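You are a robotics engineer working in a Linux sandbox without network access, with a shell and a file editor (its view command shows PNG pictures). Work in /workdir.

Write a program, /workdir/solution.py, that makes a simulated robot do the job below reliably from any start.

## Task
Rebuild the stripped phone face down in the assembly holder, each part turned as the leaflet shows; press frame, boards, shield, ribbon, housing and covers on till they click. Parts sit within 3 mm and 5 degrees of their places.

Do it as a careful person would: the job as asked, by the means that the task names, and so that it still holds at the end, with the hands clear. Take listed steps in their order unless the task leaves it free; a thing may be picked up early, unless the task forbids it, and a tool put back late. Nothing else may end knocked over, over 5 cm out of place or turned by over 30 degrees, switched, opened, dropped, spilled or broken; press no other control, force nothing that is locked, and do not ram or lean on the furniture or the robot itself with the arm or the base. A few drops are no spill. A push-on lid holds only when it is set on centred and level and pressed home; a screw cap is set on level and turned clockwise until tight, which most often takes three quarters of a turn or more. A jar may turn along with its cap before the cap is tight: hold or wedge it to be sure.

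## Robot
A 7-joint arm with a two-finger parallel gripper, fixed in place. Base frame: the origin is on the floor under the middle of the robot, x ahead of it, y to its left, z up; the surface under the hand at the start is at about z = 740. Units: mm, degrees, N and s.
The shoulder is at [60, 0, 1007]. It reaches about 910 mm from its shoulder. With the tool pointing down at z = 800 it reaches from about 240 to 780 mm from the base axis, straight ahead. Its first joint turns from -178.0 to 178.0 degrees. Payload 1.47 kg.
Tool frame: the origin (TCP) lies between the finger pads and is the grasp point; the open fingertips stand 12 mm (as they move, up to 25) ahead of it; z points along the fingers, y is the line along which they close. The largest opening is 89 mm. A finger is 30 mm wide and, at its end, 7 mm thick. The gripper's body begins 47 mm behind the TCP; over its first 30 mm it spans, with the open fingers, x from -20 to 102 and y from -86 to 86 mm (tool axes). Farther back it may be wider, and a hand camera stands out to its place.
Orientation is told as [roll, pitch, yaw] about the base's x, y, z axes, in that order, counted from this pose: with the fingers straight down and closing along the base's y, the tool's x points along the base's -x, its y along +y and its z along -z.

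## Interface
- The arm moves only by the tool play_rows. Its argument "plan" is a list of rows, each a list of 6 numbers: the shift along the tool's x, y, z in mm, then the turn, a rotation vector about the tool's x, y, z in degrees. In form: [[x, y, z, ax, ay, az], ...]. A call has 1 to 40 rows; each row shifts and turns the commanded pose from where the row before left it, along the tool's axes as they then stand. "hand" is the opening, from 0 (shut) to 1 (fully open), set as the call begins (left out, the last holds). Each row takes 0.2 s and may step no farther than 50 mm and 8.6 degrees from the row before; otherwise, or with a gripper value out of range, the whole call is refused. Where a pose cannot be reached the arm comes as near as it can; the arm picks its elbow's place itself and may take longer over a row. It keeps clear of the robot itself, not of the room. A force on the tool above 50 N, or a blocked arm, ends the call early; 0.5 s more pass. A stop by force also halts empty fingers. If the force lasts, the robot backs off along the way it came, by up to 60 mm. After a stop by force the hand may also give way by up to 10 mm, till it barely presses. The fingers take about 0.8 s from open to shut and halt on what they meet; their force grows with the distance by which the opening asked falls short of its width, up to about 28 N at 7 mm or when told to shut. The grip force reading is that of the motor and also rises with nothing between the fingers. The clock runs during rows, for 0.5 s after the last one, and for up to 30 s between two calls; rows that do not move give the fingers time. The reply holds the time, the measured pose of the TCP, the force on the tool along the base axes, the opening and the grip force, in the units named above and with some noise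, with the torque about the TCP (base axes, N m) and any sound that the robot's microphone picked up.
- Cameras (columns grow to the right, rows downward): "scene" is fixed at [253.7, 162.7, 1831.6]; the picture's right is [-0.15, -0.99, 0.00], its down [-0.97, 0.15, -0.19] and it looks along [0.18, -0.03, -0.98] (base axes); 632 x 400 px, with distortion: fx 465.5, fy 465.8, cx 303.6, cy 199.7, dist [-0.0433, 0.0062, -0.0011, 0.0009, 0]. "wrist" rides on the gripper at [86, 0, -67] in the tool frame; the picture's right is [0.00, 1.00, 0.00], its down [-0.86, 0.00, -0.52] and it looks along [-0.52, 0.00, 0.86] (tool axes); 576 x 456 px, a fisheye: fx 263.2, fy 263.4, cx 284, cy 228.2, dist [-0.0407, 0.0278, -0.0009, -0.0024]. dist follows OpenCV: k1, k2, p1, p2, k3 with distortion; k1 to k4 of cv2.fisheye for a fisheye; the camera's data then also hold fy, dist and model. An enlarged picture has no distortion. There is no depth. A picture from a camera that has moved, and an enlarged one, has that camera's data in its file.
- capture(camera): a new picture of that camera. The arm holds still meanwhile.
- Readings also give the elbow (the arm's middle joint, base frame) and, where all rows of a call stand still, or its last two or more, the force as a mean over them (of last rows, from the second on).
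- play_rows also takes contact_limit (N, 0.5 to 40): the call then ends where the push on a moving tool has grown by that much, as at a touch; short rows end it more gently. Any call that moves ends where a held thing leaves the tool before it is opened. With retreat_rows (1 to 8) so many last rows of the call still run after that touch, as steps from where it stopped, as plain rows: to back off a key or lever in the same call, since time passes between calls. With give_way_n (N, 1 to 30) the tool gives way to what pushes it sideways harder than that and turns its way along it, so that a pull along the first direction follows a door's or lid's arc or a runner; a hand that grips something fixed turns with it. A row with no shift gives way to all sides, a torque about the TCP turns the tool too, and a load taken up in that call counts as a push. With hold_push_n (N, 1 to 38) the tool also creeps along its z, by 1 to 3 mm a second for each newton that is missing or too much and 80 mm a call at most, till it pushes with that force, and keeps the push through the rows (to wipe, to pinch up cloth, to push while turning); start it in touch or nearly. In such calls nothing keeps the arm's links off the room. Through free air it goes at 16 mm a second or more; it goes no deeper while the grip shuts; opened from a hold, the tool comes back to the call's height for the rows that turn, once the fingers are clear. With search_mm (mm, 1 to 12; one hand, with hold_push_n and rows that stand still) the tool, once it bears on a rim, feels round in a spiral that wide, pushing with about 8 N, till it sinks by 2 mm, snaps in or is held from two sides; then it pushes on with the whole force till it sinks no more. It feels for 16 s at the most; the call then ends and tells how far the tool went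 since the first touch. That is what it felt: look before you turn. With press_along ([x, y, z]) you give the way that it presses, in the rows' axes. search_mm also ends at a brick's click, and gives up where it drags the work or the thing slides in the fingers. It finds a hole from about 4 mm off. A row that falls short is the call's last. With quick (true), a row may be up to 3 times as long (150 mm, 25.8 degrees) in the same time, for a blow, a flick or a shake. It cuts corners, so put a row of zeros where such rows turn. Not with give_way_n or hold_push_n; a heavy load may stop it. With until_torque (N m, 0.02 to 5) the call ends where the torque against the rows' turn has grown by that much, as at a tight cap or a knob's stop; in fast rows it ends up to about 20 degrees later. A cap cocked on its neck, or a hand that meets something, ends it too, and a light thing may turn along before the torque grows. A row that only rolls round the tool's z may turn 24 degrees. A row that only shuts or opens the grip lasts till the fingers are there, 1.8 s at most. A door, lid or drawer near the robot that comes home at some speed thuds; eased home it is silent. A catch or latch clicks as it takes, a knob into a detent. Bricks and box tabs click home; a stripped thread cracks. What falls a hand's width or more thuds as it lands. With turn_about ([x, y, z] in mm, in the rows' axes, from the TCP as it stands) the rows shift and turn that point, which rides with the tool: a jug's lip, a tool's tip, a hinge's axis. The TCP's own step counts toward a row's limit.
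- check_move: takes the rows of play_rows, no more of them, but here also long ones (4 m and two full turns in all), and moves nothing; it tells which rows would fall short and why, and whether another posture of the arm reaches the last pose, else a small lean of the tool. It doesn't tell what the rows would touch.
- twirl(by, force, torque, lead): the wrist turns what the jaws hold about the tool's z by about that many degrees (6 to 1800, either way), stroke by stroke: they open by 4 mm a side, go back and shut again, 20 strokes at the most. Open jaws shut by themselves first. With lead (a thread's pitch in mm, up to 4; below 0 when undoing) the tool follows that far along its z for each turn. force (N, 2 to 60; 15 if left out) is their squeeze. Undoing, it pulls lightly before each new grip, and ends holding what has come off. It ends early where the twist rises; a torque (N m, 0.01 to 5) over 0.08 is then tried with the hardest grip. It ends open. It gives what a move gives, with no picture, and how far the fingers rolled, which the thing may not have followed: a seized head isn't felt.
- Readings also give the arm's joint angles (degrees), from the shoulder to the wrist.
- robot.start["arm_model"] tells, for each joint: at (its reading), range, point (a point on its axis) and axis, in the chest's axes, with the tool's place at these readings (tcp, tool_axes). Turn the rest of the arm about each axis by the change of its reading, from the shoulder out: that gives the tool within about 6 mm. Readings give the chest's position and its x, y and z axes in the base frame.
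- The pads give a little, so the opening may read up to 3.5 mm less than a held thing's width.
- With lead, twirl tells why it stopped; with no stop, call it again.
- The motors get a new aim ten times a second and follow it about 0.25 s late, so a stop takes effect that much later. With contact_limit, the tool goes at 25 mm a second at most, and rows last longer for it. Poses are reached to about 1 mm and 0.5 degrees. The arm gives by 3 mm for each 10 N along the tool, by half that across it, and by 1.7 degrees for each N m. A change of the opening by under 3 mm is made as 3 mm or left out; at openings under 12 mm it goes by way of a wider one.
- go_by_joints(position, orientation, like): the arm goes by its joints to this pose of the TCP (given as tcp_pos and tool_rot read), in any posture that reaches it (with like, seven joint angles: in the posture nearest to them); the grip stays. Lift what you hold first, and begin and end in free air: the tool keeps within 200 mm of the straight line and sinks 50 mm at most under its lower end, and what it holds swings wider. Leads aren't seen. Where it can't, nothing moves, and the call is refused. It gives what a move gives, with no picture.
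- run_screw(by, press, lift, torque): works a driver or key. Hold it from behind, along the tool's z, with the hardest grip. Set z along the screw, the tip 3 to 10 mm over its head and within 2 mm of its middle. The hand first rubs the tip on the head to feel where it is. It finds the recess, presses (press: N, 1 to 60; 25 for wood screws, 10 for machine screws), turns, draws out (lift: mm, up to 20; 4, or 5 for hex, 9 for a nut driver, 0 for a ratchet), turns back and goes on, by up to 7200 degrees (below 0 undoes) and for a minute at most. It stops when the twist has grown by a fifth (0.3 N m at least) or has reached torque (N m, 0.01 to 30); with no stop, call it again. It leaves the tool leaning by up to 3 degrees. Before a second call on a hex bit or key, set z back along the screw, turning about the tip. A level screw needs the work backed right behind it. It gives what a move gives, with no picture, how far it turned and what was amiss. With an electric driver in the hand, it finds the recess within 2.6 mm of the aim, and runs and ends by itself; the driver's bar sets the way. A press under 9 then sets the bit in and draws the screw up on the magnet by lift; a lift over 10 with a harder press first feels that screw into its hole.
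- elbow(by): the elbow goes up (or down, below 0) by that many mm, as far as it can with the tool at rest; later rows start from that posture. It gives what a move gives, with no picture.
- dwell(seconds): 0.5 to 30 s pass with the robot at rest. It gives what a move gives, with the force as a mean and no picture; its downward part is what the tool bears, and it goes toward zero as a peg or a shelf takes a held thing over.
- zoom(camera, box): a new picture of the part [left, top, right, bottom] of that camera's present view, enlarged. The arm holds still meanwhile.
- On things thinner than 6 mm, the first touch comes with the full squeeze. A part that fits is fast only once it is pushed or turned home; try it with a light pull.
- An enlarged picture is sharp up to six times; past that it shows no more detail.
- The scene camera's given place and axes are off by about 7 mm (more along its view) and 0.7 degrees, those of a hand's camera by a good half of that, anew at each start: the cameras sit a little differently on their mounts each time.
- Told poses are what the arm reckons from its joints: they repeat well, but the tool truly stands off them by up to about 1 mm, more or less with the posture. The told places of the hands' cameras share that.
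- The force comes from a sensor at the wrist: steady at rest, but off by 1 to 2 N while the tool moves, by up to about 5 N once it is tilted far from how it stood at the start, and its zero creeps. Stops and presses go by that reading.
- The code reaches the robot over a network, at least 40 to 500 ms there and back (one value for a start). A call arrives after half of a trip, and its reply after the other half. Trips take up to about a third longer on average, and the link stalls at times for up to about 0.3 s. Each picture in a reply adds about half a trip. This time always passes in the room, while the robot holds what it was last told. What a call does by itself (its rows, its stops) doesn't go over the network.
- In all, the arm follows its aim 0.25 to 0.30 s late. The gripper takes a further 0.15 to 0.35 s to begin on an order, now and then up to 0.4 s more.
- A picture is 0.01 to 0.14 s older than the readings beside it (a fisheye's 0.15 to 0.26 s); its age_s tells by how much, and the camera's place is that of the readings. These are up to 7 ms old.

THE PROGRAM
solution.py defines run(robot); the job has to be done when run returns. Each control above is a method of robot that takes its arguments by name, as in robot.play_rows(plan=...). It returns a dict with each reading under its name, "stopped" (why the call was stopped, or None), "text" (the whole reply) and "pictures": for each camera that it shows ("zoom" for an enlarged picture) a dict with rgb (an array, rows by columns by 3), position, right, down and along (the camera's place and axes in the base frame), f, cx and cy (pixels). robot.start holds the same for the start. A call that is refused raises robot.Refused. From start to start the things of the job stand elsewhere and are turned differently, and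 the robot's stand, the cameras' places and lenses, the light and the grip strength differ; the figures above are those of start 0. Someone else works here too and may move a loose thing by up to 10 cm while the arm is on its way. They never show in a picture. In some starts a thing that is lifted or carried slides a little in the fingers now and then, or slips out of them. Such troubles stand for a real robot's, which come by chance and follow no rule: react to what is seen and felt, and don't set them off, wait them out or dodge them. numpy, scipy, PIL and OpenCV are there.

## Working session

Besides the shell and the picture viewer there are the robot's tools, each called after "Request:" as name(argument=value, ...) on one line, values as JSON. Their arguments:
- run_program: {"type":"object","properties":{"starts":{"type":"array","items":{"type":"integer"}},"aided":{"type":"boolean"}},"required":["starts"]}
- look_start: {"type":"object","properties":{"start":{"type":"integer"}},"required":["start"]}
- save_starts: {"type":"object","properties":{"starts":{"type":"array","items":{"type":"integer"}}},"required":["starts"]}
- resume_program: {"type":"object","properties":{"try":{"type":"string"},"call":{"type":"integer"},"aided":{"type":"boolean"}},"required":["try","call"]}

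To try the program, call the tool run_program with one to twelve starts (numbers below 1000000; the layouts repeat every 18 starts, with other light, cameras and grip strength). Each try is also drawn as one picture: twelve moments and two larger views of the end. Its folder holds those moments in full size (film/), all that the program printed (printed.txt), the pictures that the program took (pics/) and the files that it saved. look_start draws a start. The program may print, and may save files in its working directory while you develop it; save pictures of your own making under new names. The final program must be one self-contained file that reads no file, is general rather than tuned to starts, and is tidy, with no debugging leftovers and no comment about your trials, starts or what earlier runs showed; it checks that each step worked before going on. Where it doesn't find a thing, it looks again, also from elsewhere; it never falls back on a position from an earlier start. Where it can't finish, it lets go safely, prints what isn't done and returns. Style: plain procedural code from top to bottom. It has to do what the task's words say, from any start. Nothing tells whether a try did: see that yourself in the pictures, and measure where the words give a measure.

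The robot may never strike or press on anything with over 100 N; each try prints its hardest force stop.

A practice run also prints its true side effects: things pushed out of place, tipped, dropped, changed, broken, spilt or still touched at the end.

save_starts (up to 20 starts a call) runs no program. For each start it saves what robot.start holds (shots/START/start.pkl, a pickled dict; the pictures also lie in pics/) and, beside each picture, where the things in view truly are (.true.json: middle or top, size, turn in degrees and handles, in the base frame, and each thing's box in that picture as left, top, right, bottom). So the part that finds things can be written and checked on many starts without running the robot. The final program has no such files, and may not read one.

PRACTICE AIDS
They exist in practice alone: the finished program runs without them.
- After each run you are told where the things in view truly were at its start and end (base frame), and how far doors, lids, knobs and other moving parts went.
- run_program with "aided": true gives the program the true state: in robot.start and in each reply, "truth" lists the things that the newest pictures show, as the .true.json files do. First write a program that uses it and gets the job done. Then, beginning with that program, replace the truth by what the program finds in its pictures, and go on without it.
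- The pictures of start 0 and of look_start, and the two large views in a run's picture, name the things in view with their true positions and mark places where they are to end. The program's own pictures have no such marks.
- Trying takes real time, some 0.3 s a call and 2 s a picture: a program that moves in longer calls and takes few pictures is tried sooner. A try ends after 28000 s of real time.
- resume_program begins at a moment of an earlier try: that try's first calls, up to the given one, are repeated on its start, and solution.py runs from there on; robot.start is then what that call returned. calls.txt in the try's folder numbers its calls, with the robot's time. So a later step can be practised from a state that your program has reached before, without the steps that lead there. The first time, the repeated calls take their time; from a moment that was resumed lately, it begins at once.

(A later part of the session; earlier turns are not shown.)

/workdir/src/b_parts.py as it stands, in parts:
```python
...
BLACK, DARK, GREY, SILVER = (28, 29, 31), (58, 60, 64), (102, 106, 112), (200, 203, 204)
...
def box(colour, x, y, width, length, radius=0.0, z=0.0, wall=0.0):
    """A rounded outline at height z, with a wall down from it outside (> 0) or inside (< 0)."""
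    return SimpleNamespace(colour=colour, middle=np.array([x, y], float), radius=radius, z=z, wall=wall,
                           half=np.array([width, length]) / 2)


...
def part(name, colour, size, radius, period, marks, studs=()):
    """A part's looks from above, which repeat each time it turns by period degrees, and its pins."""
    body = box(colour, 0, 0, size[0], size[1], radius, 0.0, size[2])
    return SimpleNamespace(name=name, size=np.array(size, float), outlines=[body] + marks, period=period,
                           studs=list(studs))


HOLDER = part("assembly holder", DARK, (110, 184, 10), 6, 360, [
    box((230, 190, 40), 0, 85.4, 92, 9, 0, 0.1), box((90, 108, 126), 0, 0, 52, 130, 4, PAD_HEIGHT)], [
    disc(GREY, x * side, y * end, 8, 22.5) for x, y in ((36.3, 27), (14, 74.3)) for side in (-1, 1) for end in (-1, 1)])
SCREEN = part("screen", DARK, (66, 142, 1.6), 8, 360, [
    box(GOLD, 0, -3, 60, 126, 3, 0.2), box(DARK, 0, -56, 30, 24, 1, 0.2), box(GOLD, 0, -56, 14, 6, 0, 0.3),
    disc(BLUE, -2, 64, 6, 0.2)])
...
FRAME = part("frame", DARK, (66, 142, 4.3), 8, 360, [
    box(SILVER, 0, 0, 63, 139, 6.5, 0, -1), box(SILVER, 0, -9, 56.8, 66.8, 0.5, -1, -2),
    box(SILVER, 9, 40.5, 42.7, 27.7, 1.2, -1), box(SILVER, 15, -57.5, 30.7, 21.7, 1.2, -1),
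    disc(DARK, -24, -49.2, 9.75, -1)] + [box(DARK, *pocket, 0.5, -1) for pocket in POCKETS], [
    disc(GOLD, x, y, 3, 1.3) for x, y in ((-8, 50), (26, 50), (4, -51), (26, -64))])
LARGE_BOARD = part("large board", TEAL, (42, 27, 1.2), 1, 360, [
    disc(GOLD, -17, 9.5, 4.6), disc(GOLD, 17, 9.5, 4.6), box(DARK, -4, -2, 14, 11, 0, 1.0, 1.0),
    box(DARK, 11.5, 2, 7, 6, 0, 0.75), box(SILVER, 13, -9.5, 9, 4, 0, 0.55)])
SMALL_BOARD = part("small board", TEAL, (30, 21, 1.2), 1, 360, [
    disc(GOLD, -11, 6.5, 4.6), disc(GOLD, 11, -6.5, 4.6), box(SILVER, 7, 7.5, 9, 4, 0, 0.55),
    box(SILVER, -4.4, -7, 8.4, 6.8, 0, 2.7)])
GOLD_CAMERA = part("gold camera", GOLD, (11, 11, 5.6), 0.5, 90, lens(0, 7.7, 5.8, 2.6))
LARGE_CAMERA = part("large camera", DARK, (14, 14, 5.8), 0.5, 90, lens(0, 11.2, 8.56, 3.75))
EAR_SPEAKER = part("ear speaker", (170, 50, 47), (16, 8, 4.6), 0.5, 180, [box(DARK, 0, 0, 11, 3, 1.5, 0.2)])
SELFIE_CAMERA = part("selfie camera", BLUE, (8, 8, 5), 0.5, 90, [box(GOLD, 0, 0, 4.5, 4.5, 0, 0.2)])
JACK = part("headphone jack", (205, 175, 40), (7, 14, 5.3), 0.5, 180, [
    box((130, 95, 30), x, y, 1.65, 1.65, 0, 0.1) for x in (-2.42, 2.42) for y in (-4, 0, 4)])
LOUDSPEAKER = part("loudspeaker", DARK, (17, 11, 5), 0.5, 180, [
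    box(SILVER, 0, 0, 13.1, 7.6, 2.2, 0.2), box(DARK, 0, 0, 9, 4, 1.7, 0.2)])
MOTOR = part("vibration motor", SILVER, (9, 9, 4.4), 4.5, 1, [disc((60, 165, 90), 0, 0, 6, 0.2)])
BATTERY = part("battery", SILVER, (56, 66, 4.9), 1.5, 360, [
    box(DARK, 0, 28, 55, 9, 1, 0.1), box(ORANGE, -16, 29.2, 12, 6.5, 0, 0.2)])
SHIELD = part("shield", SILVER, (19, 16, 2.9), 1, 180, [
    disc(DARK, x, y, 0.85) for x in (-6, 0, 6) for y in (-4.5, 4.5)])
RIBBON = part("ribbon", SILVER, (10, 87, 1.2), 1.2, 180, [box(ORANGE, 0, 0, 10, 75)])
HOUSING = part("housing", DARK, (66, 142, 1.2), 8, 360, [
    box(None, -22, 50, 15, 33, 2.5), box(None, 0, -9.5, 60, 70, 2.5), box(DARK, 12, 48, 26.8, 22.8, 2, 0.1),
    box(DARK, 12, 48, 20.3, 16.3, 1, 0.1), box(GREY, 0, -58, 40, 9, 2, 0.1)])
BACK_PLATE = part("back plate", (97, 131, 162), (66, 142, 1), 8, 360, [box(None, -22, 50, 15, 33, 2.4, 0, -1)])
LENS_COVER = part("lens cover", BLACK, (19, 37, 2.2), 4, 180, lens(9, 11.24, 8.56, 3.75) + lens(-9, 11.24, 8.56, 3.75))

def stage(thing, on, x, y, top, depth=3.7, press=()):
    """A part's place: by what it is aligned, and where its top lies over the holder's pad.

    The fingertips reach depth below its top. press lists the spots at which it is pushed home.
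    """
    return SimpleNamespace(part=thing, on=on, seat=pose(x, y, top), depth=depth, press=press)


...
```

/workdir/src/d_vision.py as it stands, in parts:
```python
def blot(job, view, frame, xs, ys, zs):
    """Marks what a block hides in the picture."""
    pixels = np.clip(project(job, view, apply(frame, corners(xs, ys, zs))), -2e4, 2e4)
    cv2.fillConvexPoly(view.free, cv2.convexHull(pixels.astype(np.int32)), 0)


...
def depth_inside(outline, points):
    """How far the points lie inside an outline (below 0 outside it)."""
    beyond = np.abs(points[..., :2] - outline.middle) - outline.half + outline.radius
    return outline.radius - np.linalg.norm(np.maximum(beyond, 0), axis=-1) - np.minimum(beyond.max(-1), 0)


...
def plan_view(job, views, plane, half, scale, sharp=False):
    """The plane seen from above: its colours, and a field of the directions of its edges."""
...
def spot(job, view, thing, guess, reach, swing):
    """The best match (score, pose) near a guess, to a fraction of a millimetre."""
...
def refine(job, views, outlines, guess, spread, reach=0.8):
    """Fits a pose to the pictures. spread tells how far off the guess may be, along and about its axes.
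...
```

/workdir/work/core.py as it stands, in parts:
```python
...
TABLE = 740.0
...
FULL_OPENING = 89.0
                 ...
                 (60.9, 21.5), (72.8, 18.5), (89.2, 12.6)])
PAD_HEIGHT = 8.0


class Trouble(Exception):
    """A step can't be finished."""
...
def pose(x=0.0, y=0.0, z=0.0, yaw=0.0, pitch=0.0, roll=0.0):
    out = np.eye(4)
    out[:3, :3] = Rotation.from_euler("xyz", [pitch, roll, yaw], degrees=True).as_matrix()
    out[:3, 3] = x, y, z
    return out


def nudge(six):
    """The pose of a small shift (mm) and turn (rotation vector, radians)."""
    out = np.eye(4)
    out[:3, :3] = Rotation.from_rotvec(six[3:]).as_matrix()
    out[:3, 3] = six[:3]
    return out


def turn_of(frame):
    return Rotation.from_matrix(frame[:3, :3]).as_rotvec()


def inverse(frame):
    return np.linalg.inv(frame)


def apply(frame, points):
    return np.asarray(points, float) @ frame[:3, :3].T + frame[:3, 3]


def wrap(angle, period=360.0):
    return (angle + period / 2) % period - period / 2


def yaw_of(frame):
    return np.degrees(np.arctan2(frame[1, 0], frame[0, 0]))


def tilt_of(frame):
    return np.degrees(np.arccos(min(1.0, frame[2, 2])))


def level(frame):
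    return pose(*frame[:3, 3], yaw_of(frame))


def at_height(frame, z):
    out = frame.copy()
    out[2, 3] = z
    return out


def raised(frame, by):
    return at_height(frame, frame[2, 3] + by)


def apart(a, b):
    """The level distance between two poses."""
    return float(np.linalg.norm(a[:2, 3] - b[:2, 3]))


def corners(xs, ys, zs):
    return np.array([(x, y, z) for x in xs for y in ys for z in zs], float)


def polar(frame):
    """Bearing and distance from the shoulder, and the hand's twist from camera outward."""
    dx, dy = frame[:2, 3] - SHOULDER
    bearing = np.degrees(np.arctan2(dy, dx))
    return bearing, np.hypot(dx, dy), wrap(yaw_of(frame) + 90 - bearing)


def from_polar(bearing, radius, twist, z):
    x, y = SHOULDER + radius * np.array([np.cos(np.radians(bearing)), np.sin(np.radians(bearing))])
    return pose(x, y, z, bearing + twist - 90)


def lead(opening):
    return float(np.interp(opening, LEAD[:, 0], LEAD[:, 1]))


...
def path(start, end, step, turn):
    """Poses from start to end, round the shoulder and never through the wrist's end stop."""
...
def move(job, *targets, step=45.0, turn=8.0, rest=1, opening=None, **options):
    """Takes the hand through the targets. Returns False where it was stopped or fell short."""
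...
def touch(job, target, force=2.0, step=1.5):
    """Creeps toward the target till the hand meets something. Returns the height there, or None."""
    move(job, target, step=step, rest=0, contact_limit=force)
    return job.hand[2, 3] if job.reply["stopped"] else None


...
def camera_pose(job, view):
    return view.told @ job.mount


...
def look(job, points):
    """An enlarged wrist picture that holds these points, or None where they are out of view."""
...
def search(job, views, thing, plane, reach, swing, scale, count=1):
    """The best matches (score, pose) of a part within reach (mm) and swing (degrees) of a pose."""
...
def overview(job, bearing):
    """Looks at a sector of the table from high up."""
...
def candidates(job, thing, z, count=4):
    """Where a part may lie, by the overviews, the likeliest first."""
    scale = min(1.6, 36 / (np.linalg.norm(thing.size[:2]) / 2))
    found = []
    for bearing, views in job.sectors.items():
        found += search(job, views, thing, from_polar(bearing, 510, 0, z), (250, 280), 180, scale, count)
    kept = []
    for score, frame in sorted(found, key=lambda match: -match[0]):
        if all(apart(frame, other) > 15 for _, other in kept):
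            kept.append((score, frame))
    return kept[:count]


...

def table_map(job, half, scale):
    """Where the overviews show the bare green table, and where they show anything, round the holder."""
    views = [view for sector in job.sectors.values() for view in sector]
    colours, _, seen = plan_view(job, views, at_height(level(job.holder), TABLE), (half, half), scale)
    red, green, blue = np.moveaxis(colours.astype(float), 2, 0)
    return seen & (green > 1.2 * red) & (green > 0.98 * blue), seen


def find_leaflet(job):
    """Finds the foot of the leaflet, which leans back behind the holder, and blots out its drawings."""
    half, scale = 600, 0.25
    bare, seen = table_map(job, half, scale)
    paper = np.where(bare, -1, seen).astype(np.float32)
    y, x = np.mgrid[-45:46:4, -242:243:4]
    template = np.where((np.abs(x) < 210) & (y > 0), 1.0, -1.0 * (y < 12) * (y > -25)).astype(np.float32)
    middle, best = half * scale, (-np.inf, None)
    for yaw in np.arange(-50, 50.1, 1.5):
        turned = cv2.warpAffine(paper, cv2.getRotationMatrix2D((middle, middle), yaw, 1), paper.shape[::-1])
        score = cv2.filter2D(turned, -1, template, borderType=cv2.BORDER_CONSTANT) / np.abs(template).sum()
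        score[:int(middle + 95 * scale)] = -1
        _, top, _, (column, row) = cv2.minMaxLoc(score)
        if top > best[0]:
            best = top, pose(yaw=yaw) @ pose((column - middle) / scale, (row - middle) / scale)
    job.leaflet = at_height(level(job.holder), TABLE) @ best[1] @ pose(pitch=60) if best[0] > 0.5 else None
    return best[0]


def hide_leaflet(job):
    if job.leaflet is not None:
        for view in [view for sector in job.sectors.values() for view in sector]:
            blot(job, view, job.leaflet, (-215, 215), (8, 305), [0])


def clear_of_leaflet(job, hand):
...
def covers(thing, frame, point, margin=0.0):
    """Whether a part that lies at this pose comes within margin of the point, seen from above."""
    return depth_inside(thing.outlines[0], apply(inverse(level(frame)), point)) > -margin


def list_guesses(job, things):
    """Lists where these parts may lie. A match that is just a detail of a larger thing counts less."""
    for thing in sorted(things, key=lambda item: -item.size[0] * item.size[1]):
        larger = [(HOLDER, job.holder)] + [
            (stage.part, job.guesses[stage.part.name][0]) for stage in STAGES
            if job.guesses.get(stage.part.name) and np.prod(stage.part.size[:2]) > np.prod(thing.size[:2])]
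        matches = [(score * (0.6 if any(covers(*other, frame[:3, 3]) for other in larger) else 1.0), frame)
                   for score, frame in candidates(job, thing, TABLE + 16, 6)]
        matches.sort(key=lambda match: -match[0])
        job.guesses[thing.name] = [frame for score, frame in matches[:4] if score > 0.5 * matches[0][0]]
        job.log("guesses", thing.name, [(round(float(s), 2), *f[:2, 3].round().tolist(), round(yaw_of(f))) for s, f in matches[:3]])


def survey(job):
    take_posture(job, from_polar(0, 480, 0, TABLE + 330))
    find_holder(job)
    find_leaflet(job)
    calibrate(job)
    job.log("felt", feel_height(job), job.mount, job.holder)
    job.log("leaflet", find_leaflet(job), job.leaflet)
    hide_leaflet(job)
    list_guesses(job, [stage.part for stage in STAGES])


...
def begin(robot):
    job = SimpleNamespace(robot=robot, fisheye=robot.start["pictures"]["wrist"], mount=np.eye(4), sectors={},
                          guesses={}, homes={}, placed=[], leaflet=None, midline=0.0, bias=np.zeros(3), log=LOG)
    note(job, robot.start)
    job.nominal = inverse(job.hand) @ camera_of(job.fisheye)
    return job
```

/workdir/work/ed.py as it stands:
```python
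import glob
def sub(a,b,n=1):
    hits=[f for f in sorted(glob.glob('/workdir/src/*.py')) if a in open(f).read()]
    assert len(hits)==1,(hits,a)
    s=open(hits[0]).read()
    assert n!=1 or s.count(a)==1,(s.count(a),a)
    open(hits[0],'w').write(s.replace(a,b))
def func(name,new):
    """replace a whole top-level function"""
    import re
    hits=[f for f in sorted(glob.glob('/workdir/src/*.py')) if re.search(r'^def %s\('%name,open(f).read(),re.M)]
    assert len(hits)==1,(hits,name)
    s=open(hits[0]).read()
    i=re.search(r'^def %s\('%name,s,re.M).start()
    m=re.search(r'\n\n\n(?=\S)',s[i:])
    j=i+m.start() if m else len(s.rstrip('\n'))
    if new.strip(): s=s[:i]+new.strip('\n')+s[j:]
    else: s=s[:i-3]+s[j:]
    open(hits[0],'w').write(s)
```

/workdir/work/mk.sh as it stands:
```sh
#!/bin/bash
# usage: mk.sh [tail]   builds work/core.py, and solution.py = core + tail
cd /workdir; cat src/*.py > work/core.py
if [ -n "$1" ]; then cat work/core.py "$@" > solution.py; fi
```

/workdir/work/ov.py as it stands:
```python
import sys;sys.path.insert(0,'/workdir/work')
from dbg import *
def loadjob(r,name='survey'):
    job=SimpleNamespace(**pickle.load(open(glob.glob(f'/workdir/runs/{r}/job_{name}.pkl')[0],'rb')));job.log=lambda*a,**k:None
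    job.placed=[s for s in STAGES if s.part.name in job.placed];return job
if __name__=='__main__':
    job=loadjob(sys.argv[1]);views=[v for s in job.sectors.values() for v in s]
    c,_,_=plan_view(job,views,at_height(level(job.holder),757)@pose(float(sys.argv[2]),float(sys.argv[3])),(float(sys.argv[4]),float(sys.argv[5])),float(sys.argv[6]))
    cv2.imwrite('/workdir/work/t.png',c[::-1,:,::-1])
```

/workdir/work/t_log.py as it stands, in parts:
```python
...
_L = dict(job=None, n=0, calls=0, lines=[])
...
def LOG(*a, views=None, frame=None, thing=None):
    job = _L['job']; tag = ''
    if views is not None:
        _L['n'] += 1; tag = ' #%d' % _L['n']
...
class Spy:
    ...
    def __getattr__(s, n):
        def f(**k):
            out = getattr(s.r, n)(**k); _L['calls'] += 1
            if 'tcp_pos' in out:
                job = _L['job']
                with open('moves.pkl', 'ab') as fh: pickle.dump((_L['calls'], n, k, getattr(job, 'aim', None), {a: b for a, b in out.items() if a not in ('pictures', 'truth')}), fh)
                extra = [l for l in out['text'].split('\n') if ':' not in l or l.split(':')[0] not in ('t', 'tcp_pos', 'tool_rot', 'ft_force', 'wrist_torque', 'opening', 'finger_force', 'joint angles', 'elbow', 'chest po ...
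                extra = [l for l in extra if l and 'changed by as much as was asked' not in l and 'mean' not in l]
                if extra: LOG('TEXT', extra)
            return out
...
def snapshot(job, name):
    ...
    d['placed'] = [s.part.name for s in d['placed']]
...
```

```bash
cd /workdir && cp -r src work/src_v2 && cat > src/f_handle.py <<'E'


# ---------------------------------------------------------------- getting about

def reachable(job, hand):
    _, radius, twist = polar(hand)
    return 235 < radius < 716 and abs(twist) < 150 and clear_of_leaflet(job, hand)


def travel(job, target, **options):
    """Goes to the target by way of a height that clears the holder's pins, and round the leaflet."""
    height = max(TABLE + 68, min(job.aim[2, 3], target[2, 3]))
    start, end = (at_height(frame, max(frame[2, 3], height)) for frame in (job.aim, target))
    stops = [start, end]
    middle = (np.array(polar(start)) + polar(end)) / 2
    for inward in (40, 80, 120, 160):
        if all(clear_of_leaflet(job, frame) for a, b in zip(stops, stops[1:]) for frame in path(a, b, 20, 8)[1:-1]):
            break
        stops = [start, from_polar(middle[0], max(middle[1] - inward, 260), middle[2], height), end]
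    stops = stops[int(start[2, 3] == job.aim[2, 3]):] + [target] * int(end[2, 3] != target[2, 3])
    if not move(job, *stops, rest=4, **options):
        return False
    drift = inverse(job.aim) @ job.hand
    job.aim = job.aim @ nudge(np.r_[0.6 * drift[:3, 3], 0.3 * turn_of(drift)])
    return True


def rise(job, by):
    return move(job, raised(job.aim, by), step=6, rest=0)


def settle(job, target, point, tolerance):
    """Brings a point that rides with the hand onto its place, to a tolerance in x, y, z and yaw.

    The arm halts up to half a millimetre off and skips smaller steps, so it goes out and back
    along each axis that is off, and comes down afresh, till the readings agree.
    """
    tilt = inverse(level(target)) @ target
    for attempt in range(24):
        error = np.r_[apply(target, point) - apply(job.hand, point), wrap(yaw_of(target) - yaw_of(job.hand))]
        off = np.abs(error) > np.array(tolerance) * (1 + attempt / 20)
        if not off.any():
            break
        x, y, z, yaw = np.r_[job.aim[:3, 3], yaw_of(job.aim)] + off * error * np.where(np.abs(error) > 0.8, 1, 0.25)
        swing = 2.2 + attempt * 0.37 % 0.9
        dx, dy, _, turn = off * swing * (-1) ** attempt
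        stops = [pose(x + dx, y + dy, z + swing, yaw + turn / 2), pose(x, y, z + swing, yaw), pose(x, y, z, yaw)]
        if not move(job, *[stop @ tilt for stop in stops], rest=0):
            return False
    job.log("settle", attempt, error)
    return True


def set_opening(job, opening):
    return move(job, rest=5, opening=opening)


# ---------------------------------------------------------------- room for the fingers

def seat_of(job, stage):
    return job.phone @ stage.seat


def loose_parts(job, name):
    """The other parts that are still to be fitted, with their likeliest poses."""
    return [(other.part, job.guesses[other.part.name][0]) for other in STAGES
            if other.part.name != name and other not in job.placed and job.guesses.get(other.part.name)]


def obstacles(job, stage):
    """The things, with their poses, that the fingers have to miss when they handle a part."""
    fitted = [(other.part, seat_of(job, other)) for other in job.placed]
    return [(HOLDER, job.holder)] + fitted + job.pedestals + loose_parts(job, stage.part.name)


def heights(things, points):
    """The height of the tallest thing at each point."""
    tallest = np.full(len(points), TABLE)
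    for thing, frame in things:
        if np.linalg.norm(points[:, :2] - frame[:2, 3], axis=1).min() < np.linalg.norm(thing.size[:2]) / 2:
            local, height = apply(inverse(level(frame)), points), np.full(len(points), -np.inf)
            for outline in thing.outlines + thing.studs:
                height[depth_inside(outline, local) > 0] = outline.z if outline.colour else -np.inf
            tallest = np.maximum(tallest, frame[2, 3] + height)
    return tallest


def footprint(tips, width, opening):
    """Points under the fingertips, as they move between width and opening."""
    across = np.arange(width / 2 - 0.2, opening / 2 + 8, 0.7)
    return apply(tips, corners(np.r_[-across, across], np.linspace(-15.5, 15.5, 27), [0]))


def release_opening(width):
    return max(width + 3.5, 12.2)


def release_height(job, stage, tips, width):
    """How high over its seat a part has to be let go for the fingertips to clear its neighbours."""
    tips = seat_of(job, stage) @ tips
    floor = heights(obstacles(job, stage), footprint(tips, width, release_opening(width))).max()
    return max(floor + 0.5 - tips[2, 3], 1.5 if stage.press else 0.4)


def grips(job, stage, frame):
    """The ways to take a part that lies at this pose, the best first.

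    Each has the fingertips' pose in the part's frame and the width between them, and tells whether
    the part can be set onto its seat in that grip.
    """
    thing, things = stage.part, obstacles(job, stage)
    on_table = frame[2, 3] - thing.size[2] < TABLE + 2.5
    ground = TABLE if on_table else TABLE + REST_HEIGHT
    bare = table_map(job, at_height(frame, TABLE + REST_HEIGHT), 130, 1)[0] if on_table else np.ones((261, 261))
    options = []
    for turn in (0, 180, 90, 270):
        width, length = thing.size[:2][::1 if turn % 180 == 0 else -1]
        limit = max(14, length // 2 - 18)
        for shift in np.arange(-limit, limit + 1) if width < 75 else ():
            flat = pose(yaw=turn) @ pose(0, shift)
            floor = max(ground, heights(things, footprint(frame @ flat, width, width + 7)).max())
            depth = min(stage.depth, frame[2, 3] - floor - 0.3)
            tips = raised(flat, -depth)
            hand = tips @ pose(z=lead(width))
            if depth < 2.2 or not reachable(job, frame @ hand):
                continue
            lift = release_height(job, stage, tips, width)
            direct = lift < 8.5 and reachable(job, seat_of(job, stage) @ hand)
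            columns, rows, _ = (footprint(flat, width + 4, width + 7) + 130.5).astype(int).T
            failures = sum(np.abs(other - frame @ flat)[:2] @ [8, 8, 0, 1] @ [1, 1] < 6 for other in job.failed_grips)
            cost = ((lift if direct else 20) + 2 * (stage.depth - depth) + (0, 1, 2, 1)[turn // 90]
                    + 0.06 * abs(shift) + 0.6 * max(0, abs(shift) - limit + 6)
                    + 60 * (1 - bare[rows, columns].mean()) + 30 * failures)
            options.append(SimpleNamespace(tips=tips, width=width, direct=direct, cost=cost, lift=lift))
    return sorted(options, key=lambda option: option.cost)


# ---------------------------------------------------------------- looking at a part

def look_at(job, thing, frame, margin):
    half = thing.size[:2] / 2 + margin
    return look(job, apply(frame, corners((-half[0], half[0]), (-half[1], half[1]), [0])))


def crossing(job, views, frames):
    """The point nearest to the lines of sight from the cameras through these poses."""
    normal, right = np.zeros((3, 3)), np.zeros(3)
    for view, frame in zip(views, frames):
        ray = frame[:3, 3] - camera_pose(job, view)[:3, 3]
        across = np.eye(3) - np.outer(ray, ray) / (ray @ ray)
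        normal, right = normal + across, right + across @ frame[:3, 3]
    return np.linalg.solve(normal, right)


def view_from(job, thing, frame, margin, height, twists):
    """A picture of a thing from over it, at the first twist of the hand that will do, or None."""
    bearing, radius, _ = polar(frame)
    for higher in (0, 40, 80):
        for twist in twists:
            hand = from_polar(bearing, np.clip(radius, 245, 705), twist, max(frame[2, 3], TABLE + 16) + height + higher)
            if reachable(job, hand):
                travel(job, hand, opening=FULL_OPENING)
                return look_at(job, thing, frame, margin)
    return None


def upright(job, thing, frame):
    """Of the poses in which a part looks the same, the one that is turned most like the phone."""
    turn = yaw_of(frame) - yaw_of(job.phone)
    return frame @ pose(yaw=wrap(turn, thing.period) - turn)


def is_small(thing):
    return thing.size.max() < 20


def sight(job, thing, guess, reach, swing):
    """Measures a part near a guess, from two sides. Returns its pose, or None where it isn't there."""
    guess = upright(job, thing, guess)
    twist = np.clip(polar(guess)[2], -80, 80)
    side = -1 if twist > 0 else 1
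    views, frames, best = [], [], 0.0
    for height, turns in ((65, (70, -70, 110)), (50, (0, -30, -60))):
        view = view_from(job, thing, guess, reach, height, twist + side * np.array(turns))
        if view is None:
            return None
        score, guess = spot(job, view, thing, level(guess), reach, swing)
        job.log("spot", thing.name, score, guess)
        if score < 0.1:
            return None
        views.append(view)
        frames.append(guess)
        reach, swing, best = min(reach, 14), min(swing, 10), max(best, score)
    guess[:3, 3] = crossing(job, views, frames)
    frames = [spot(job, view, thing, guess, 1.8, 3)[1] for view in views]
    guess = frames[1]
    guess[:3, 3] = crossing(job, views, frames)
    flat, flat_share = refine(job, views, thing.outlines, guess, (3, 3, 3, 0.2, 0.2, 5))
    frame, share = refine(job, views, thing.outlines, flat, (3, 3, 3, 8, 8, 5))
    job.log("sight", thing.name, flat_share, flat, share, frame, views=views, frame=frame, thing=thing)
    if flat_share > share - 0.05:
        frame, share = flat, flat_share
    within_other = any(covers(other, place, frame[:3, 3]) and frame[2, 3] - thing.size[2] < place[2, 3] - 2.5
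                       for other, place in loose_parts(job, thing.name) if area(other) > 2 * area(thing))
    if share < 0.5 or best < (0.33 if is_small(thing) else 0.2) or within_other:
        return None
    return upright(job, thing, frame)


def see_held(job, stage, held, spread):
    """Measures how a part sits in the hand, which may differ from held by spread (mm along y and z).

    Returns its pose in the hand's frame, or None.
    """
    thing = stage.part
    view = look_at(job, thing, job.hand @ held, 7)
    guess, eye = view.hand @ held, camera_pose(job, view)[:3, 3]
    ray = apply(inverse(view.hand), spot(job, view, thing, guess, 5, 2)[1][:3, 3]) - apply(inverse(view.hand), eye)
    fixed = 1 + np.argmin(spread)
    found = held.copy()
    found[:3, 3] = apply(inverse(view.hand), eye) + ray * (held[fixed, 3] - apply(inverse(view.hand), eye)[fixed]) / ray[fixed]
    along = np.abs(held[:3, :3].T @ np.r_[1, spread])
    fits = [refine(job, [view], thing.outlines, view.hand @ start, (*along, 1.5, 1.5, 0.3)) for start in (held, found)]
    frame, share = max(fits, key=lambda fit: fit[1])
    job.log("held", thing.name, fits[0][1], fits[1][1], inverse(view.hand) @ frame, views=[view], frame=frame, thing=thing)
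    return inverse(view.hand) @ frame if share > 0.5 else None


def see_phone(job, stage, held):
    """Measures anew where the phone lies, by the thing on which the held part is aligned."""
    stack = [(HOLDER, pose(z=-PAD_HEIGHT))] + [(other.part, other.seat) for other in job.placed]
    first = [thing.name for thing, _ in stack].index(stage.on.name)
    view = look_at(job, stage.part, seat_of(job, stage), 30 if stage.on is HOLDER else 22)
    hiding = [(thing, job.phone @ seat) for thing, seat in stack[first + 1:]] + [(stage.part, view.hand @ held)]
    for thing, place in hiding:
        half = thing.size[:2] / 2 + 0.9
        blot(job, view, place, (-half[0], half[0]), (-half[1], half[1]), (-thing.size[2], 0.3))
    frame, share = refine(job, [view], stage.on.outlines, job.phone @ stack[first][1], (1, 1, 0.02, 0.02, 0.02, 0.3))
    before = seat_of(job, stage)
    if share > 0.4:
        job.phone = frame @ inverse(stack[first][1])
    job.log("base", stage.on.name, share, inverse(before) @ seat_of(job, stage), views=[view], frame=frame, thing=stage.on)


# ---------------------------------------------------------------- handling a part

def pick(job, stage, frame, grip):
    """Takes a part by its sides. Returns its pose in the hand's frame, or None."""
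    hand = frame @ grip.tips @ pose(-job.midline, 0, lead(grip.width))
    job.log("grip", grip.tips, grip.direct, grip.lift, grip.cost)
    if (travel(job, raised(hand, 8 - grip.tips[2, 3]), opening=grip.width + 7) and touch(job, hand, 2.0, 3.0) is None
            and settle(job, hand, (0, 0, -lead(grip.width)), (0.7, 0.9, 0.25, 9))):
        set_opening(job, max(grip.width - 12, 0))
        job.log("gripped", job.opening, job.reply["finger_force"], job.reply["ft_force"])
        if is_holding(job, grip):
            held = pose(job.midline, 0, hand[2, 3] - job.hand[2, 3] - lead(grip.width)) @ inverse(grip.tips)
            held = see_held(job, stage, held, (3, 0.05))
            if held is not None:
                job.grip = grip
                if abs(frame[2, 3] - stage.part.size[2] - TABLE - PEDESTAL_HEIGHT) < 1.5 and not lies_on_something(job, stage, frame):
                    job.pedestals.append((stage.part, at_height(frame, TABLE + PEDESTAL_HEIGHT)))
                return held
        set_opening(job, grip.width + 7)
    job.log("NOPICK", job.hand[2, 3] - hand[2, 3], job.reply["stopped"])
    job.failed_grips.append(frame @ grip.tips)
    rise(job, 15)
    return None


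def is_holding(job, grip):
    return grip.width - 4.5 < job.opening < grip.width + 2.5


def let_go(job):
    set_opening(job, release_opening(job.grip.width))
    job.grip = None
    rise(job, 18)


def carry(job, stage, held, target):
    """Takes the held part to a pose of the hand. Where it slips out, notes where to look for it."""
    if move(job, raised(job.aim, 8), step=4, rest=0) and travel(job, target, step=35):
        return True
    job.guesses[stage.part.name] = [at_height(level(job.hand @ held), TABLE + 12)]
    move(job, rest=5)
    job.log("LOST", stage.part.name, job.hand, job.opening)
    if is_holding(job, job.grip):
        raise Trouble(f"the arm was stopped while it carried the {stage.part.name}")
    job.grip = None
    return False


def place(job, stage, held):
    """Sets the held part onto its seat and lets go."""
    between_pins = stage.on is HOLDER
    over = level(seat_of(job, stage)) @ inverse(level(held))
    if not carry(job, stage, held, over @ pose(0, 0 if between_pins else -14, 24)):
        return
    seen = see_held(job, stage, held, (0.05, 3))
    if seen is not None:
        if abs(seen[2, 3] - held[2, 3]) > 0.5: job.log("SLID", stage.part.name, inverse(held) @ seen)
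        held, job.midline = seen, seen[0, 3]
    see_phone(job, stage, held)
    seat, width = level(seat_of(job, stage)), job.grip.width
    lift = release_height(job, stage, inverse(level(held)) @ pose(job.midline, 0, -lead(width)), width)
    over = raised(seat @ inverse(level(held)), lift)
    entry = max(3, 15 - lift) if between_pins else 3
    slack = 0.3 if between_pins else 0.15
    if (move(job, raised(over, entry + 8), raised(over, entry), rest=0)
            and settle(job, raised(over, entry), held[:3, 3], (slack, slack, 0.3, 12 / stage.part.size[1]))):
        touch(job, raised(job.aim, -entry), 2.0, 2.0)
    job.log("down", bool(job.reply["stopped"]), inverse(seat) @ job.hand @ held, job.reply["ft_force"])
    let_go(job)
    job.guesses[stage.part.name] = [seat]


def free_spot(job, name):
    """A bare spot on the table near the holder, with room for the fingers."""
    half, scale = 320, 0.25
    plane = at_height(level(job.holder), TABLE)
    bare, _ = table_map(job, plane, half, scale)
    room = cv2.distanceTransform(np.pad(bare, 1).astype(np.uint8), cv2.DIST_L2, 5)[1:-1, 1:-1] / scale
    rows, columns = np.nonzero(room > 15)
    x, y = columns / scale - half, rows / scale - half
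    for index in np.argsort(np.hypot(x, y) - 20 * np.minimum(room[rows, columns], 40)):
        place = plane @ pose(x[index], y[index])
        if (280 < polar(place)[1] < 660 and all(apart(place, other) > 45 for _, other in loose_parts(job, name))
                and all(reachable(job, place @ pose(z=25, yaw=turn)) for turn in (-70, 0, 70))):
            return place
    raise Trouble("there is no room on the table")


def set_aside(job, stage, held, lean=0.0):
    """Puts the held part down on the table. Let go with a lean, it tips onto its back."""
    target = raised(free_spot(job, stage.part.name), stage.part.size[2])
    over = target @ inverse(level(held))
    if not reachable(job, over):
        over = target @ pose(yaw=180) @ inverse(level(held))
    if carry(job, stage, held, raised(over, 25)):
        over = over @ level(held) @ pose(pitch=lean) @ inverse(level(held))
        move(job, raised(over, 25), raised(over, 8), step=10)
        touch(job, raised(over, -8))
        job.log("aside", stage.part.name, target, job.hand @ held)
        let_go(job)
        job.guesses[stage.part.name] = [target]


def lower_onto(job, tips):
    """Sets the shut fingertips onto what lies at this pose. Returns whether they met it."""
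    hand = tips @ pose(-job.midline, 0, lead(0))
    if not reachable(job, hand):
        hand = tips @ pose(-job.midline, 0, lead(0), 180)
    return travel(job, raised(hand, 8), opening=0) and touch(job, raised(hand, -7)) is not None


def push(job, force, *targets, rest=0):
    """Pushes down with a steady force, while the hand goes through the targets."""
    move(job, *targets, step=1.0, turn=2.0, rest=rest, hold_push_n=force)
    job.aim = raised(at_height(job.aim, job.hand[2, 3]), -0.3 * force)


def drag(job, tips, start, *stops):
    """Drags a part from a pose through others, under the shut fingertips."""
    if lower_onto(job, tips):
        job.log("touched", job.hand[2, 3] - lead(job.opening) - tips[2, 3])
        hand = inverse(level(start)) @ job.aim
        push(job, 3.0, *[at_height(level(stop), start[2, 3]) @ hand for stop in stops])
        job.log("dragged", job.hand[2, 3] - lead(job.opening) - tips[2, 3], job.reply["ft_force"])
    rise(job, 15)


def drag_clear(job, stage, frame):
    """Drags a part out of a tight place, to where the fingers can take it."""
    things = obstacles(job, stage)
    for distance in (10, 15, 20):
        for heading in range(0, 360, 15):
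            way = pose(*frame[:3, 3], yaw_of(job.holder) + heading)
            target = way @ pose(0, distance) @ inverse(way) @ frame
            swept = apply(way, corners(np.linspace(-7.5, 7.5, 7), np.arange(-3, distance + 28), [0]))
            ground = heights(things, apply(way, corners([0], (0, distance + 3), [0])))
            if (heights(things, swept).max() < frame[2, 3] - 1 and np.ptp(ground) < 1
                    and any(grip.tips[2, 3] < -4 for grip in grips(job, stage, target))):
                job.log("drag", distance, heading)
                drag(job, way @ pose(0, 12), frame, target)
                job.guesses[stage.part.name] = [target]
                return
    raise Trouble(f"the {stage.part.name} lies where it can't be gripped")


def press(job, stage, frame):
    """Pushes a part home with the shut fingers. Returns whether it clicked."""
    clicked = False
    for x, y in stage.press:
        if not clicked and lower_onto(job, level(frame) @ pose(x, y)):
            for force in (26, 38):
                if not clicked:
                    push(job, force, rest=12)
                    clicked = "snap" in job.reply.get("heard", "")
                    job.log("press", force, clicked, (job.hand @ pose(z=-lead(0)))[2, 3] - seat_of(job, stage)[2, 3], job.reply["ft_force"])
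            rise(job, 25)
    return clicked


# ---------------------------------------------------------------- parts that are astray

def find_on_side(job, stage):
    """Looks for a small part that lies on its side.

    Returns a stage for the block as it lies, and its pose with the part's top facing along y.
    """
    thing = stage.part
    for turn in range(0, max(thing.period, 90), 90):
        width, length = thing.size[:2][::1 if turn == 0 else -1]
        block = part(thing.name, thing.outlines[0].colour, (width, thing.size[2], length), 0.3, 180, [])
        for score, guess in candidates(job, block, TABLE + length, 2):
            job.log("side?", score, guess)
            frame = sight(job, block, guess, 12, 25) if score > 0.3 else None
            for way in () if frame is None else (level(frame), level(frame) @ pose(yaw=180)):
                face = way @ pose(0, thing.size[2] / 2, -length / 2, pitch=-90) @ pose(yaw=turn)
                view = view_from(job, thing, face, 6, 25, polar(way)[2] + np.array([0, 35, -35]))
                if view: job.log("face", spot(job, view, thing, face, 1.8, 3)[0], way, views=[view], frame=face, thing=thing)
                if view and spot(job, view, thing, face, 1.8, 3)[0] > 0.4:
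                    return SimpleNamespace(**{**vars(stage), "part": block}), way
    return None, None


def stand_up(job, stage, frame):
    """Takes a block at the fingers' far corner and lets it go leaning, or else moves it into the open."""
    options = grips(job, stage, frame)
    corner = [grip for grip in options if grip.tips[1, 1] > 0.9 and grip.tips[1, 3] > 12.5 and grip.cost < 50]
    if not options:
        return drag_clear(job, stage, frame)
    grip = max(corner, key=lambda option: option.tips[1, 3]) if corner else options[0]
    held = pick(job, stage, frame, grip)
    if held is not None:
        set_aside(job, stage, held, 50.0 if corner else 0.0)


def look_round(job, offset):
    """Takes the overviews anew, from other bearings, and lists where the loose parts may lie."""
    job.sectors = {}
    for bearing in job.bearings:
        overview(job, bearing + offset)
    hide_leaflet(job)
    list_guesses(job)


def locate(job, stage):
    """Finds a part where it was last seen, or else looks over the table anew."""
    name = stage.part.name
    for offset in (12, -14, 5, -22, None):
        for guess in job.guesses[name]:
            frame = sight(job, stage.part, guess, 22, 25)
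            if frame is not None:
                job.guesses[name] = [frame]
                return frame
        if offset is None:
            break
        look_round(job, offset)
        lying, frame = find_on_side(job, stage) if is_small(stage.part) and job.scores[name] < 0.3 else (None, None)
        if lying:
            job.guesses[name] = []
            stand_up(job, lying, frame)
    raise Trouble(f"the {name} wasn't found")


def lies_on_something(job, stage, frame):
    things = [(HOLDER, job.holder)] + loose_parts(job, stage.part.name)
    return any(covers(thing, place, frame[:3, 3], 3) for thing, place in things if area(thing) > area(stage.part))


def shift(job, stage, frame, to_seat):
    """Takes a part to its seat, or else to a spot on the table where it is easier to grip."""
    options = grips(job, stage, level(frame))
    if not options:
        return drag_clear(job, stage, level(frame))
    held = pick(job, stage, level(frame), options[0])
    if held is not None and to_seat and options[0].direct:
        place(job, stage, held)
    elif held is not None:
        set_aside(job, stage, held)


def clear_strays(job):
    """Takes small parts that lie on the holder or on other parts out of the way."""
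    for stage in STAGES:
        name = stage.part.name
        if is_small(stage.part) and (job.scores[name] < 0.3 or lies_on_something(job, stage, job.guesses[name][0])):
            for _ in range(6):
                frame = locate(job, stage)
                job.log("stray", name, frame, inverse(job.holder) @ frame, lies_on_something(job, stage, frame))
                if not lies_on_something(job, stage, frame):
                    break
                shift(job, stage, frame, False)
            else:
                raise Trouble(f"the {name} couldn't be taken out of the way")


# ---------------------------------------------------------------- fitting a part

def coax(job, stage, frame):
    """Slides a part that has just missed its seat over it and a little to each side, till it drops in."""
    seat = seat_of(job, stage)
    sides = [] if stage.press else [(1.2, 0), (0, 1.2), (-1.2, 0), (0, -1.2), (1.2, 0), (0, 0)]
    drag(job, level(frame), frame, seat, *[seat @ pose(x, y) for x, y in sides])


def install(job, stage):
    name, clicked = stage.part.name, not stage.press
    job.failed_grips = []
    for attempt in range(8):
        frame = locate(job, stage)
        off = inverse(seat_of(job, stage)) @ frame
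        turn, proud = abs(yaw_of(off)), off[2, 3]
        distance = np.hypot(*off[:2, 3])
        if distance < 6: job.log("placed", name, attempt, off, TRUTH(job, stage))
        in_line = distance < 1.2 and turn < 4 and tilt_of(off) < 4
        if in_line and clicked and proud < 1.2:
            break
        if in_line and not clicked and proud < 3:
            clicked = press(job, stage, frame)
        elif distance < 5 and turn < 20:
            coax(job, stage, frame)
        else:
            shift(job, stage, frame, True)
    else:
        raise Trouble(f"the {name} couldn't be seated")
    if stage.part is FRAME:
        job.phone = frame @ inverse(stage.seat)
    job.placed.append(stage)
E
cd work && python3 - <<'E'
from ed import *
sub("PAD_HEIGHT = 8.0\n","PAD_HEIGHT = 8.0\nREST_HEIGHT = 5.4\nPEDESTAL_HEIGHT = 13.0\n")
sub("""box((90, 108, 126), 0, 0, 52, 130, 4, PAD_HEIGHT)], [
""","""box((90, 108, 126), 0, 0, 52, 130, 4, PAD_HEIGHT)], [
    box(DARK, 65.5, 0, 22, 23), box(DARK, -65.5, 0, 22, 23)] + [
""")
s=open('/workdir/src/b_parts.py').read()
i=s.index('def stage(')
s=s[:i]+'''def area(thing):
    return thing.size[0] * thing.size[1]


def stage(thing, on, x, y, top, press=()):
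    """A part's place: by what it is aligned, and where its top lies over the holder's pad.

    press lists the spots at which it is pushed home. The fingertips reach depth below its top.
    """
    return SimpleNamespace(part=thing, on=on, seat=pose(x, y, top), press=press, depth=8.0 if on is HOLDER else 6.5)


DECK = 5.2
STAGES = [
    stage(SCREEN, HOLDER, 0, 0, 1.6),
    stage(FRAME, HOLDER, 0, 0, DECK + 1, [(0, 0)]),
    stage(LARGE_BOARD, FRAME, 9, 40.5, DECK + 1.2, [(-2, 0)]),
    stage(SMALL_BOARD, FRAME, 15, -57.5, DECK + 1.2, [(-4.4, 3.5)]),
    stage(GOLD_CAMERA, FRAME, -22, 41, DECK + 3.8),
    stage(LARGE_CAMERA, FRAME, -22, 59, DECK + 3.8),
    stage(EAR_SPEAKER, FRAME, 18, 62, DECK + 2.9),
    stage(SELFIE_CAMERA, FRAME, -2, 62, DECK + 3.4),
    stage(MOTOR, FRAME, -24, -49.2, DECK + 2.9),
    stage(LOUDSPEAKER, FRAME, -20.5, -61.5, DECK + 3.2),
    stage(JACK, FRAME, -6, -60.5, DECK + 3.4),
    stage(BATTERY, FRAME, 0, -9, DECK + 2.9),
    stage(SHIELD, FRAME, 5, 38.5, DECK + 4.1, [(0, 0)]),
    stage(RIBBON, FRAME, 22, -9.5, DECK + 3.8, [(1.5, 0), (1.5, 36), (1.5, -36)]),
    stage(HOUSING, HOLDER, 0, 0, DECK + 6.1, [(0, 42), (0, -50)]),
    stage(BACK_PLATE, HOLDER, 0, 0, DECK + 7.4, [(0, 0)]),
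    stage(LENS_COVER, BACK_PLATE, -22, 50, DECK + 9.7, [(0, 0)]),
]
'''
open('/workdir/src/b_parts.py','w').write(s)
func('table_map','''
def table_map(job, plane, half, scale):
    """Where in a plane the overviews show the bare green table, and where they show anything."""
    views = [view for sector in job.sectors.values() for view in sector]
    colours, _, seen = plan_view(job, views, plane, (half, half), scale)
    red, green, blue = np.moveaxis(colours.astype(float), 2, 0)
    return seen & (green > 1.2 * red) & (green > 0.98 * blue), seen
''')
sub("    bare, seen = table_map(job, half, scale)\n    paper","    plane = at_height(level(job.holder), TABLE)\n    bare, seen = table_map(job, plane, half, scale)\n    paper")
sub("job.leaflet = at_height(level(job.holder), TABLE) @ best[1]","job.leaflet = plane @ best[1]")
sub("""        if all(apart(frame, other) > 15 for _, other in kept):""","""        if apart(frame, job.holder) < 520 and polar(frame)[1] > 200 and all(apart(frame, other) > 15 for _, other in kept):""")
func('list_guesses','''
def list_guesses(job):
    """Lists where the loose parts may lie. A match that may be a detail of a larger thing counts less."""
    larger = [(HOLDER, job.holder)]
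    for thing in sorted((stage.part for stage in STAGES if stage not in job.placed), key=area, reverse=True):
        matches = [(score * (0.6 if any(covers(*other, frame[:3, 3]) for other in larger) else 1.0), frame)
                   for score, frame in candidates(job, thing, TABLE + PEDESTAL_HEIGHT + thing.size[2], 6)]
        matches.sort(key=lambda match: -match[0])
        job.scores[thing.name] = matches[0][0] if matches else 0.0
        job.guesses[thing.name] = [frame for score, frame in matches[:4] if score > max(0.15, 0.35 * matches[0][0])]
        larger += [(thing, frame) for frame in job.guesses[thing.name][:1]]
        job.log("guesses", thing.name, [(round(float(s), 2), *f[:2, 3].round().tolist(), round(yaw_of(f))) for s, f in matches[:4]])
''')
sub("    list_guesses(job, [stage.part for stage in STAGES])\n","    job.bearings = sorted(job.sectors)\n    list_guesses(job)\n")
sub("guesses={}, homes={}, placed=[],","guesses={}, scores={}, pedestals=[], failed_grips=[], grip=None, placed=[],")
E
cat >> t_log.py <<'E'
_NAMES = {'screen': 'copper backed screen', 'frame': 'pocketed middle frame', 'large board': 'large teal circuit board', 'small board': 'small teal port board', 'gold camera': 'gold camera module', 'large camera': 'large camera module', 'ear speaker': 'red ear speaker', 'selfie camera': 'blue selfie camera', 'vibration motor': 'round vibration motor', 'loudspeaker': 'black loudspeaker', 'headphone jack': 'yellow headphone jack', 'battery': 'white pouch battery', 'shield': 'silver shield can', 'ribbon': 'orange ribbon link', 'housing': 'black inner housing', 'back plate': 'steel blue back plate', 'lens cover': 'twin lens cover'}
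def TRUTH(job, stage):
    for t in _L.get('truth') or []:
        if t['name'] == _NAMES[stage.part.name]:
            return 'TRUE tilt %s z %s yaw %.1f' % (t['tilt'], t['foot_top_z'], wrap(t['yaw'] - yaw_of(job.phone), stage.part.period))
    return ''
E
sed -i "s/            if 'tcp_pos' in out:/            if out.get('truth'): _L['truth'] = out['truth']\n            if 'tcp_pos' in out:/" t_log.py
./mk.sh; cat > st2.py <<'E'
import sys;sys.path.insert(0,'/workdir/work')
from ov import *
for r in sorted(glob.glob('/workdir/runs/02[458]_*')):
    r=r.split('/')[-1];job=loadjob(r);job.scores={};job.guesses={};job.placed=[];L=[]
    job.log=lambda *a,**k:L.append(a)
    t=time.time();list_guesses(job)
    print(r,round(time.time()-t),' '.join('%s:%.2f/%.2f'%(a[1][:3]+a[1].split()[-1][:1],a[2][0][0],a[2][1][0]) for a in L if a[2][0][0]<.4 or a[2][1][0]>.65*a[2][0][0]), [s.part.name for s in STAGES if is_small(s.part) and job.guesses[s.part.name] and lies_on_something(job,s,job.guesses[s.part.name][0])], round(max(apart(job.holder,g[0]) for g in job.guesses.values() if g)),flush=True)
E
time python3 st2.py
```

```text
024_start0 165  [] 389
024_start2 166 houh:0.50/0.34 heaj:0.78/0.52 [] 387
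025_start1 124 shis:0.81/0.56 ['selfie camera'] 396
Still running in the background as job /tmp/bash_jobs.1000/69494c36416e (pid 5224).
```

```bash
kill -- -$(cat /tmp/bash_jobs.1000/69494c36416e/pid); cd /workdir/work; uptime; cat > pr.py <<'E'
import sys;sys.path.insert(0,'/workdir/work')
from ov import *
import cProfile,pstats
job=loadjob('025_start6');job.scores={};job.guesses={};job.placed=[]
print(len(job.sectors))
for th in (SCREEN,LARGE_BOARD,RIBBON,LENS_COVER,JACK,SELFIE_CAMERA):
    t=time.time();p=cProfile.Profile();p.enable();c=candidates(job,th,756,6);p.disable();print(th.name,round(time.time()-t,1))
    if th in (SCREEN,JACK): pstats.Stats(p).sort_stats('tottime').print_stats(5)
E
python3 pr.py 2>&1 | grep -v "^$" | cut -c1-150
```

```text
 07:38:48 up  4:34,  0 users,  load average: 1.56, 1.10, 0.98
4
screen 4.0
         137676 function calls in 4.013 seconds
   Ordered by: internal time
   List reduced from 153 to 5 due to restriction <5>
   ncalls  tottime  percall  cumtime  percall filename:lineno(function)
      504    3.202    0.006    3.202    0.006 {matchTemplate}
        4    0.169    0.042    4.010    1.002 /workdir/work/core.py:465(search)
     3989    0.112    0.000    0.112    0.000 {method 'reduce' of 'numpy.ufunc' objects}
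     1010    0.058    0.000    0.082    0.000 /workdir/work/core.py:32(pose)
        4    0.056    0.014    0.234    0.059 /workdir/work/core.py:438(plan_view)
large board 21.9
ribbon 7.6
lens cover 18.6
headphone jack 7.2
         207140 function calls in 7.204 seconds
   Ordered by: internal time
   List reduced from 155 to 5 due to restriction <5>
   ncalls  tottime  percall  cumtime  percall filename:lineno(function)
       88    5.208    0.059    5.208    0.059 {matchTemplate}
     7540    0.677    0.000    0.677    0.000 {method 'reduce' of 'numpy.ufunc' objects}
        4    0.462    0.116    1.459    0.365 /workdir/work/core.py:438(plan_view)
        4    0.252    0.063    7.197    1.799 /workdir/work/core.py:465(search)
       32    0.144    0.005    0.144    0.005 {warpPerspective}
selfie camera 3.6
```

```bash
cd /workdir/work; python3 - <<'E'
from ed import *
sub("    scale = min(1.6, 36 / (np.linalg.norm(thing.size[:2]) / 2))\n","    scale = np.clip(44 / np.linalg.norm(thing.size[:2]), 0.46, 1.6)\n")
E
./mk.sh; cat > gr.py <<'E'
import sys;sys.path.insert(0,'/workdir/work')
from ov import *
import core,re
st=[s for s in STAGES if s.part is SELFIE_CAMERA][0]
for r in sorted(glob.glob('/workdir/runs/02[58]_*')):
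    l=[l for l in open(r+'/log.txt') if ' stray (' in l][0]
    x,y,z,yaw=map(float,re.search(r'\((\S+) (\S+) (\S+) \| (\S+)',l).groups())
    r=r.split('/')[-1];job=loadjob(r);job.pedestals=[];job.failed_grips=[];job.placed=[]
    for s in STAGES: job.guesses[s.part.name]=[at_height(g,753+s.part.size[2]) for g in job.guesses[s.part.name]]
    f=upright(job,SELFIE_CAMERA,pose(x,y,z,yaw));on=lies_on_something(job,st,f)
    if not on: job.placed=STAGES[:7]
    t=time.time();o=grips(job,st,f)
    print(r,on,len(o),round(time.time()-t,1),[(round(yaw_of(g.tips)),g.tips[:3,3].round(1).tolist(),bool(g.direct),round(float(g.lift),1),round(float(g.cost),1)) for g in o[:2]])
    if not o:
        job.log=print;core.drag=lambda*a:None;t=time.time();drag_clear(job,st,f);print(time.time()-t)
E
python3 gr.py; (timeout 3000 python3 st2.py > st2.txt 2>&1 &)
```

```text
025_start1 True 0 0.3 []
drag 10 180
0.5340557098388672
025_start10 False 74 0.6 [(0, [0.0, -8.0, -4.5], True, 5.4, 9.9), (0, [0.0, -9.0, -4.5], True, 5.4, 10.6)]
025_start11 False 86 0.7 [(0, [0.0, -8.0, -4.3], True, 5.2, 10.1), (0, [0.0, -9.0, -4.3], True, 5.2, 10.8)]
025_start12 False 0 0.3 []
drag 10 150
2.0192270278930664
025_start13 False 18 0.7 [(90, [-6.0, 0.0, -5.2], False, 11.6, 24.0), (-90, [-6.0, 0.0, -5.2], False, 11.6, 24.0)]
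025_start3 True 87 0.6 [(0, [0.0, -8.0, -5.5], True, 0.4, 2.8), (0, [0.0, -9.0, -5.5], True, 0.4, 3.5)]
025_start4 True 87 0.4 [(0, [0.0, -8.0, -4.6], True, 0.4, 4.7), (0, [0.0, -9.0, -4.6], True, 0.4, 5.3)]
025_start5 False 116 1.0 [(0, [0.0, -8.0, -5.1], True, 6.0, 17.8), (0, [0.0, -9.0, -5.1], True, 6.0, 20.2)]
025_start6 False 101 0.8 [(0, [0.0, -8.0, -5.3], True, 6.3, 10.0), (0, [0.0, -9.0, -5.3], True, 6.3, 10.7)]
025_start7 True 116 0.4 [(0, [0.0, -8.0, -5.3], True, 0.4, 3.2), (0, [0.0, -9.0, -5.3], True, 0.4, 3.9)]
025_start8 True 116 0.4 [(0, [0.0, -8.0, -4.7], True, 0.4, 4.5), (0, [0.0, -9.0, -4.7], True, 0.4, 5.1)]
025_start9 False 71 0.7 [(0, [0.0, -8.0, -3.7], True, 4.6, 12.0), (0, [0.0, -9.0, -3.7], True, 4.6, 12.6)]
028_start14 False 29 0.4 [(180, [0.0, 0.0, -4.7], False, 11.1, 25.5), (180, [0.0, 1.0, -4.7], False, 11.1, 25.6)]
028_start15 True 33 0.3 [(90, [1.0, -0.0, -4.9], False, 11.2, 24.3), (-90, [1.0, -0.0, -4.9], False, 11.2, 24.3)]
028_start16 True 0 0.3 []Traceback (most recent call last):
  File "/workdir/work/gr.py", line 15, in <module>
    job.log=print;core.drag=lambda*a:None;t=time.time();drag_clear(job,st,f);print(time.time()-t)
                                                        ~~~~~~~~~~^^^^^^^^^^
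  File "/workdir/work/core.py", line 1152, in drag_clear
    raise Trouble(f"the {stage.part.name} lies where it can't be gripped")
core.Trouble: the selfie camera lies where it can't be gripped
```

```bash
cd /workdir/work; python3 - <<'E'
from ed import *
func('lower_onto','''
def shut_hand(job, tips):
    """A pose of the hand, either way round, that has its shut fingertips at this pose, or None."""
    hands = [tips @ pose(yaw=turn) @ pose(-job.midline, 0, lead(0)) for turn in (0, 180)]
    return next((hand for hand in hands if reachable(job, hand)), None)


def lower_onto(job, tips):
    """Sets the shut fingertips onto what lies at this pose. Returns whether they met it."""
    hand = shut_hand(job, tips)
    return hand is not None and travel(job, raised(hand, 8), opening=0) and touch(job, raised(hand, -7)) is not None
''')
sub("""            if (heights(things, swept).max() < frame[2, 3] - 1 and np.ptp(ground) < 1
""","""            if (heights(things, swept).max() < frame[2, 3] - 1 and np.ptp(ground) < 1
                    and shut_hand(job, way @ pose(0, 12)) is not None
""")
E
cat > t_first.py <<'E'
def run(robot):
    job = _L['job'] = begin(Spy(robot))
    try:
        survey(job); snapshot(job, 'survey')
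        clear_strays(job); snapshot(job, 'strays')
    except Exception:
        LOG('FAIL', traceback.format_exc()[-400:].replace('\n', ' '))
    for stage in STAGES:
        try:
            install(job, stage); snapshot(job, stage.part.name)
        except Exception:
            LOG('FAIL', traceback.format_exc()[-300:].replace('\n', ' '))
            if stage.part in (SCREEN, FRAME, BACK_PLATE): break
E
./mk.sh work/t_log.py work/t_first.py
```

```text
(no output)
```

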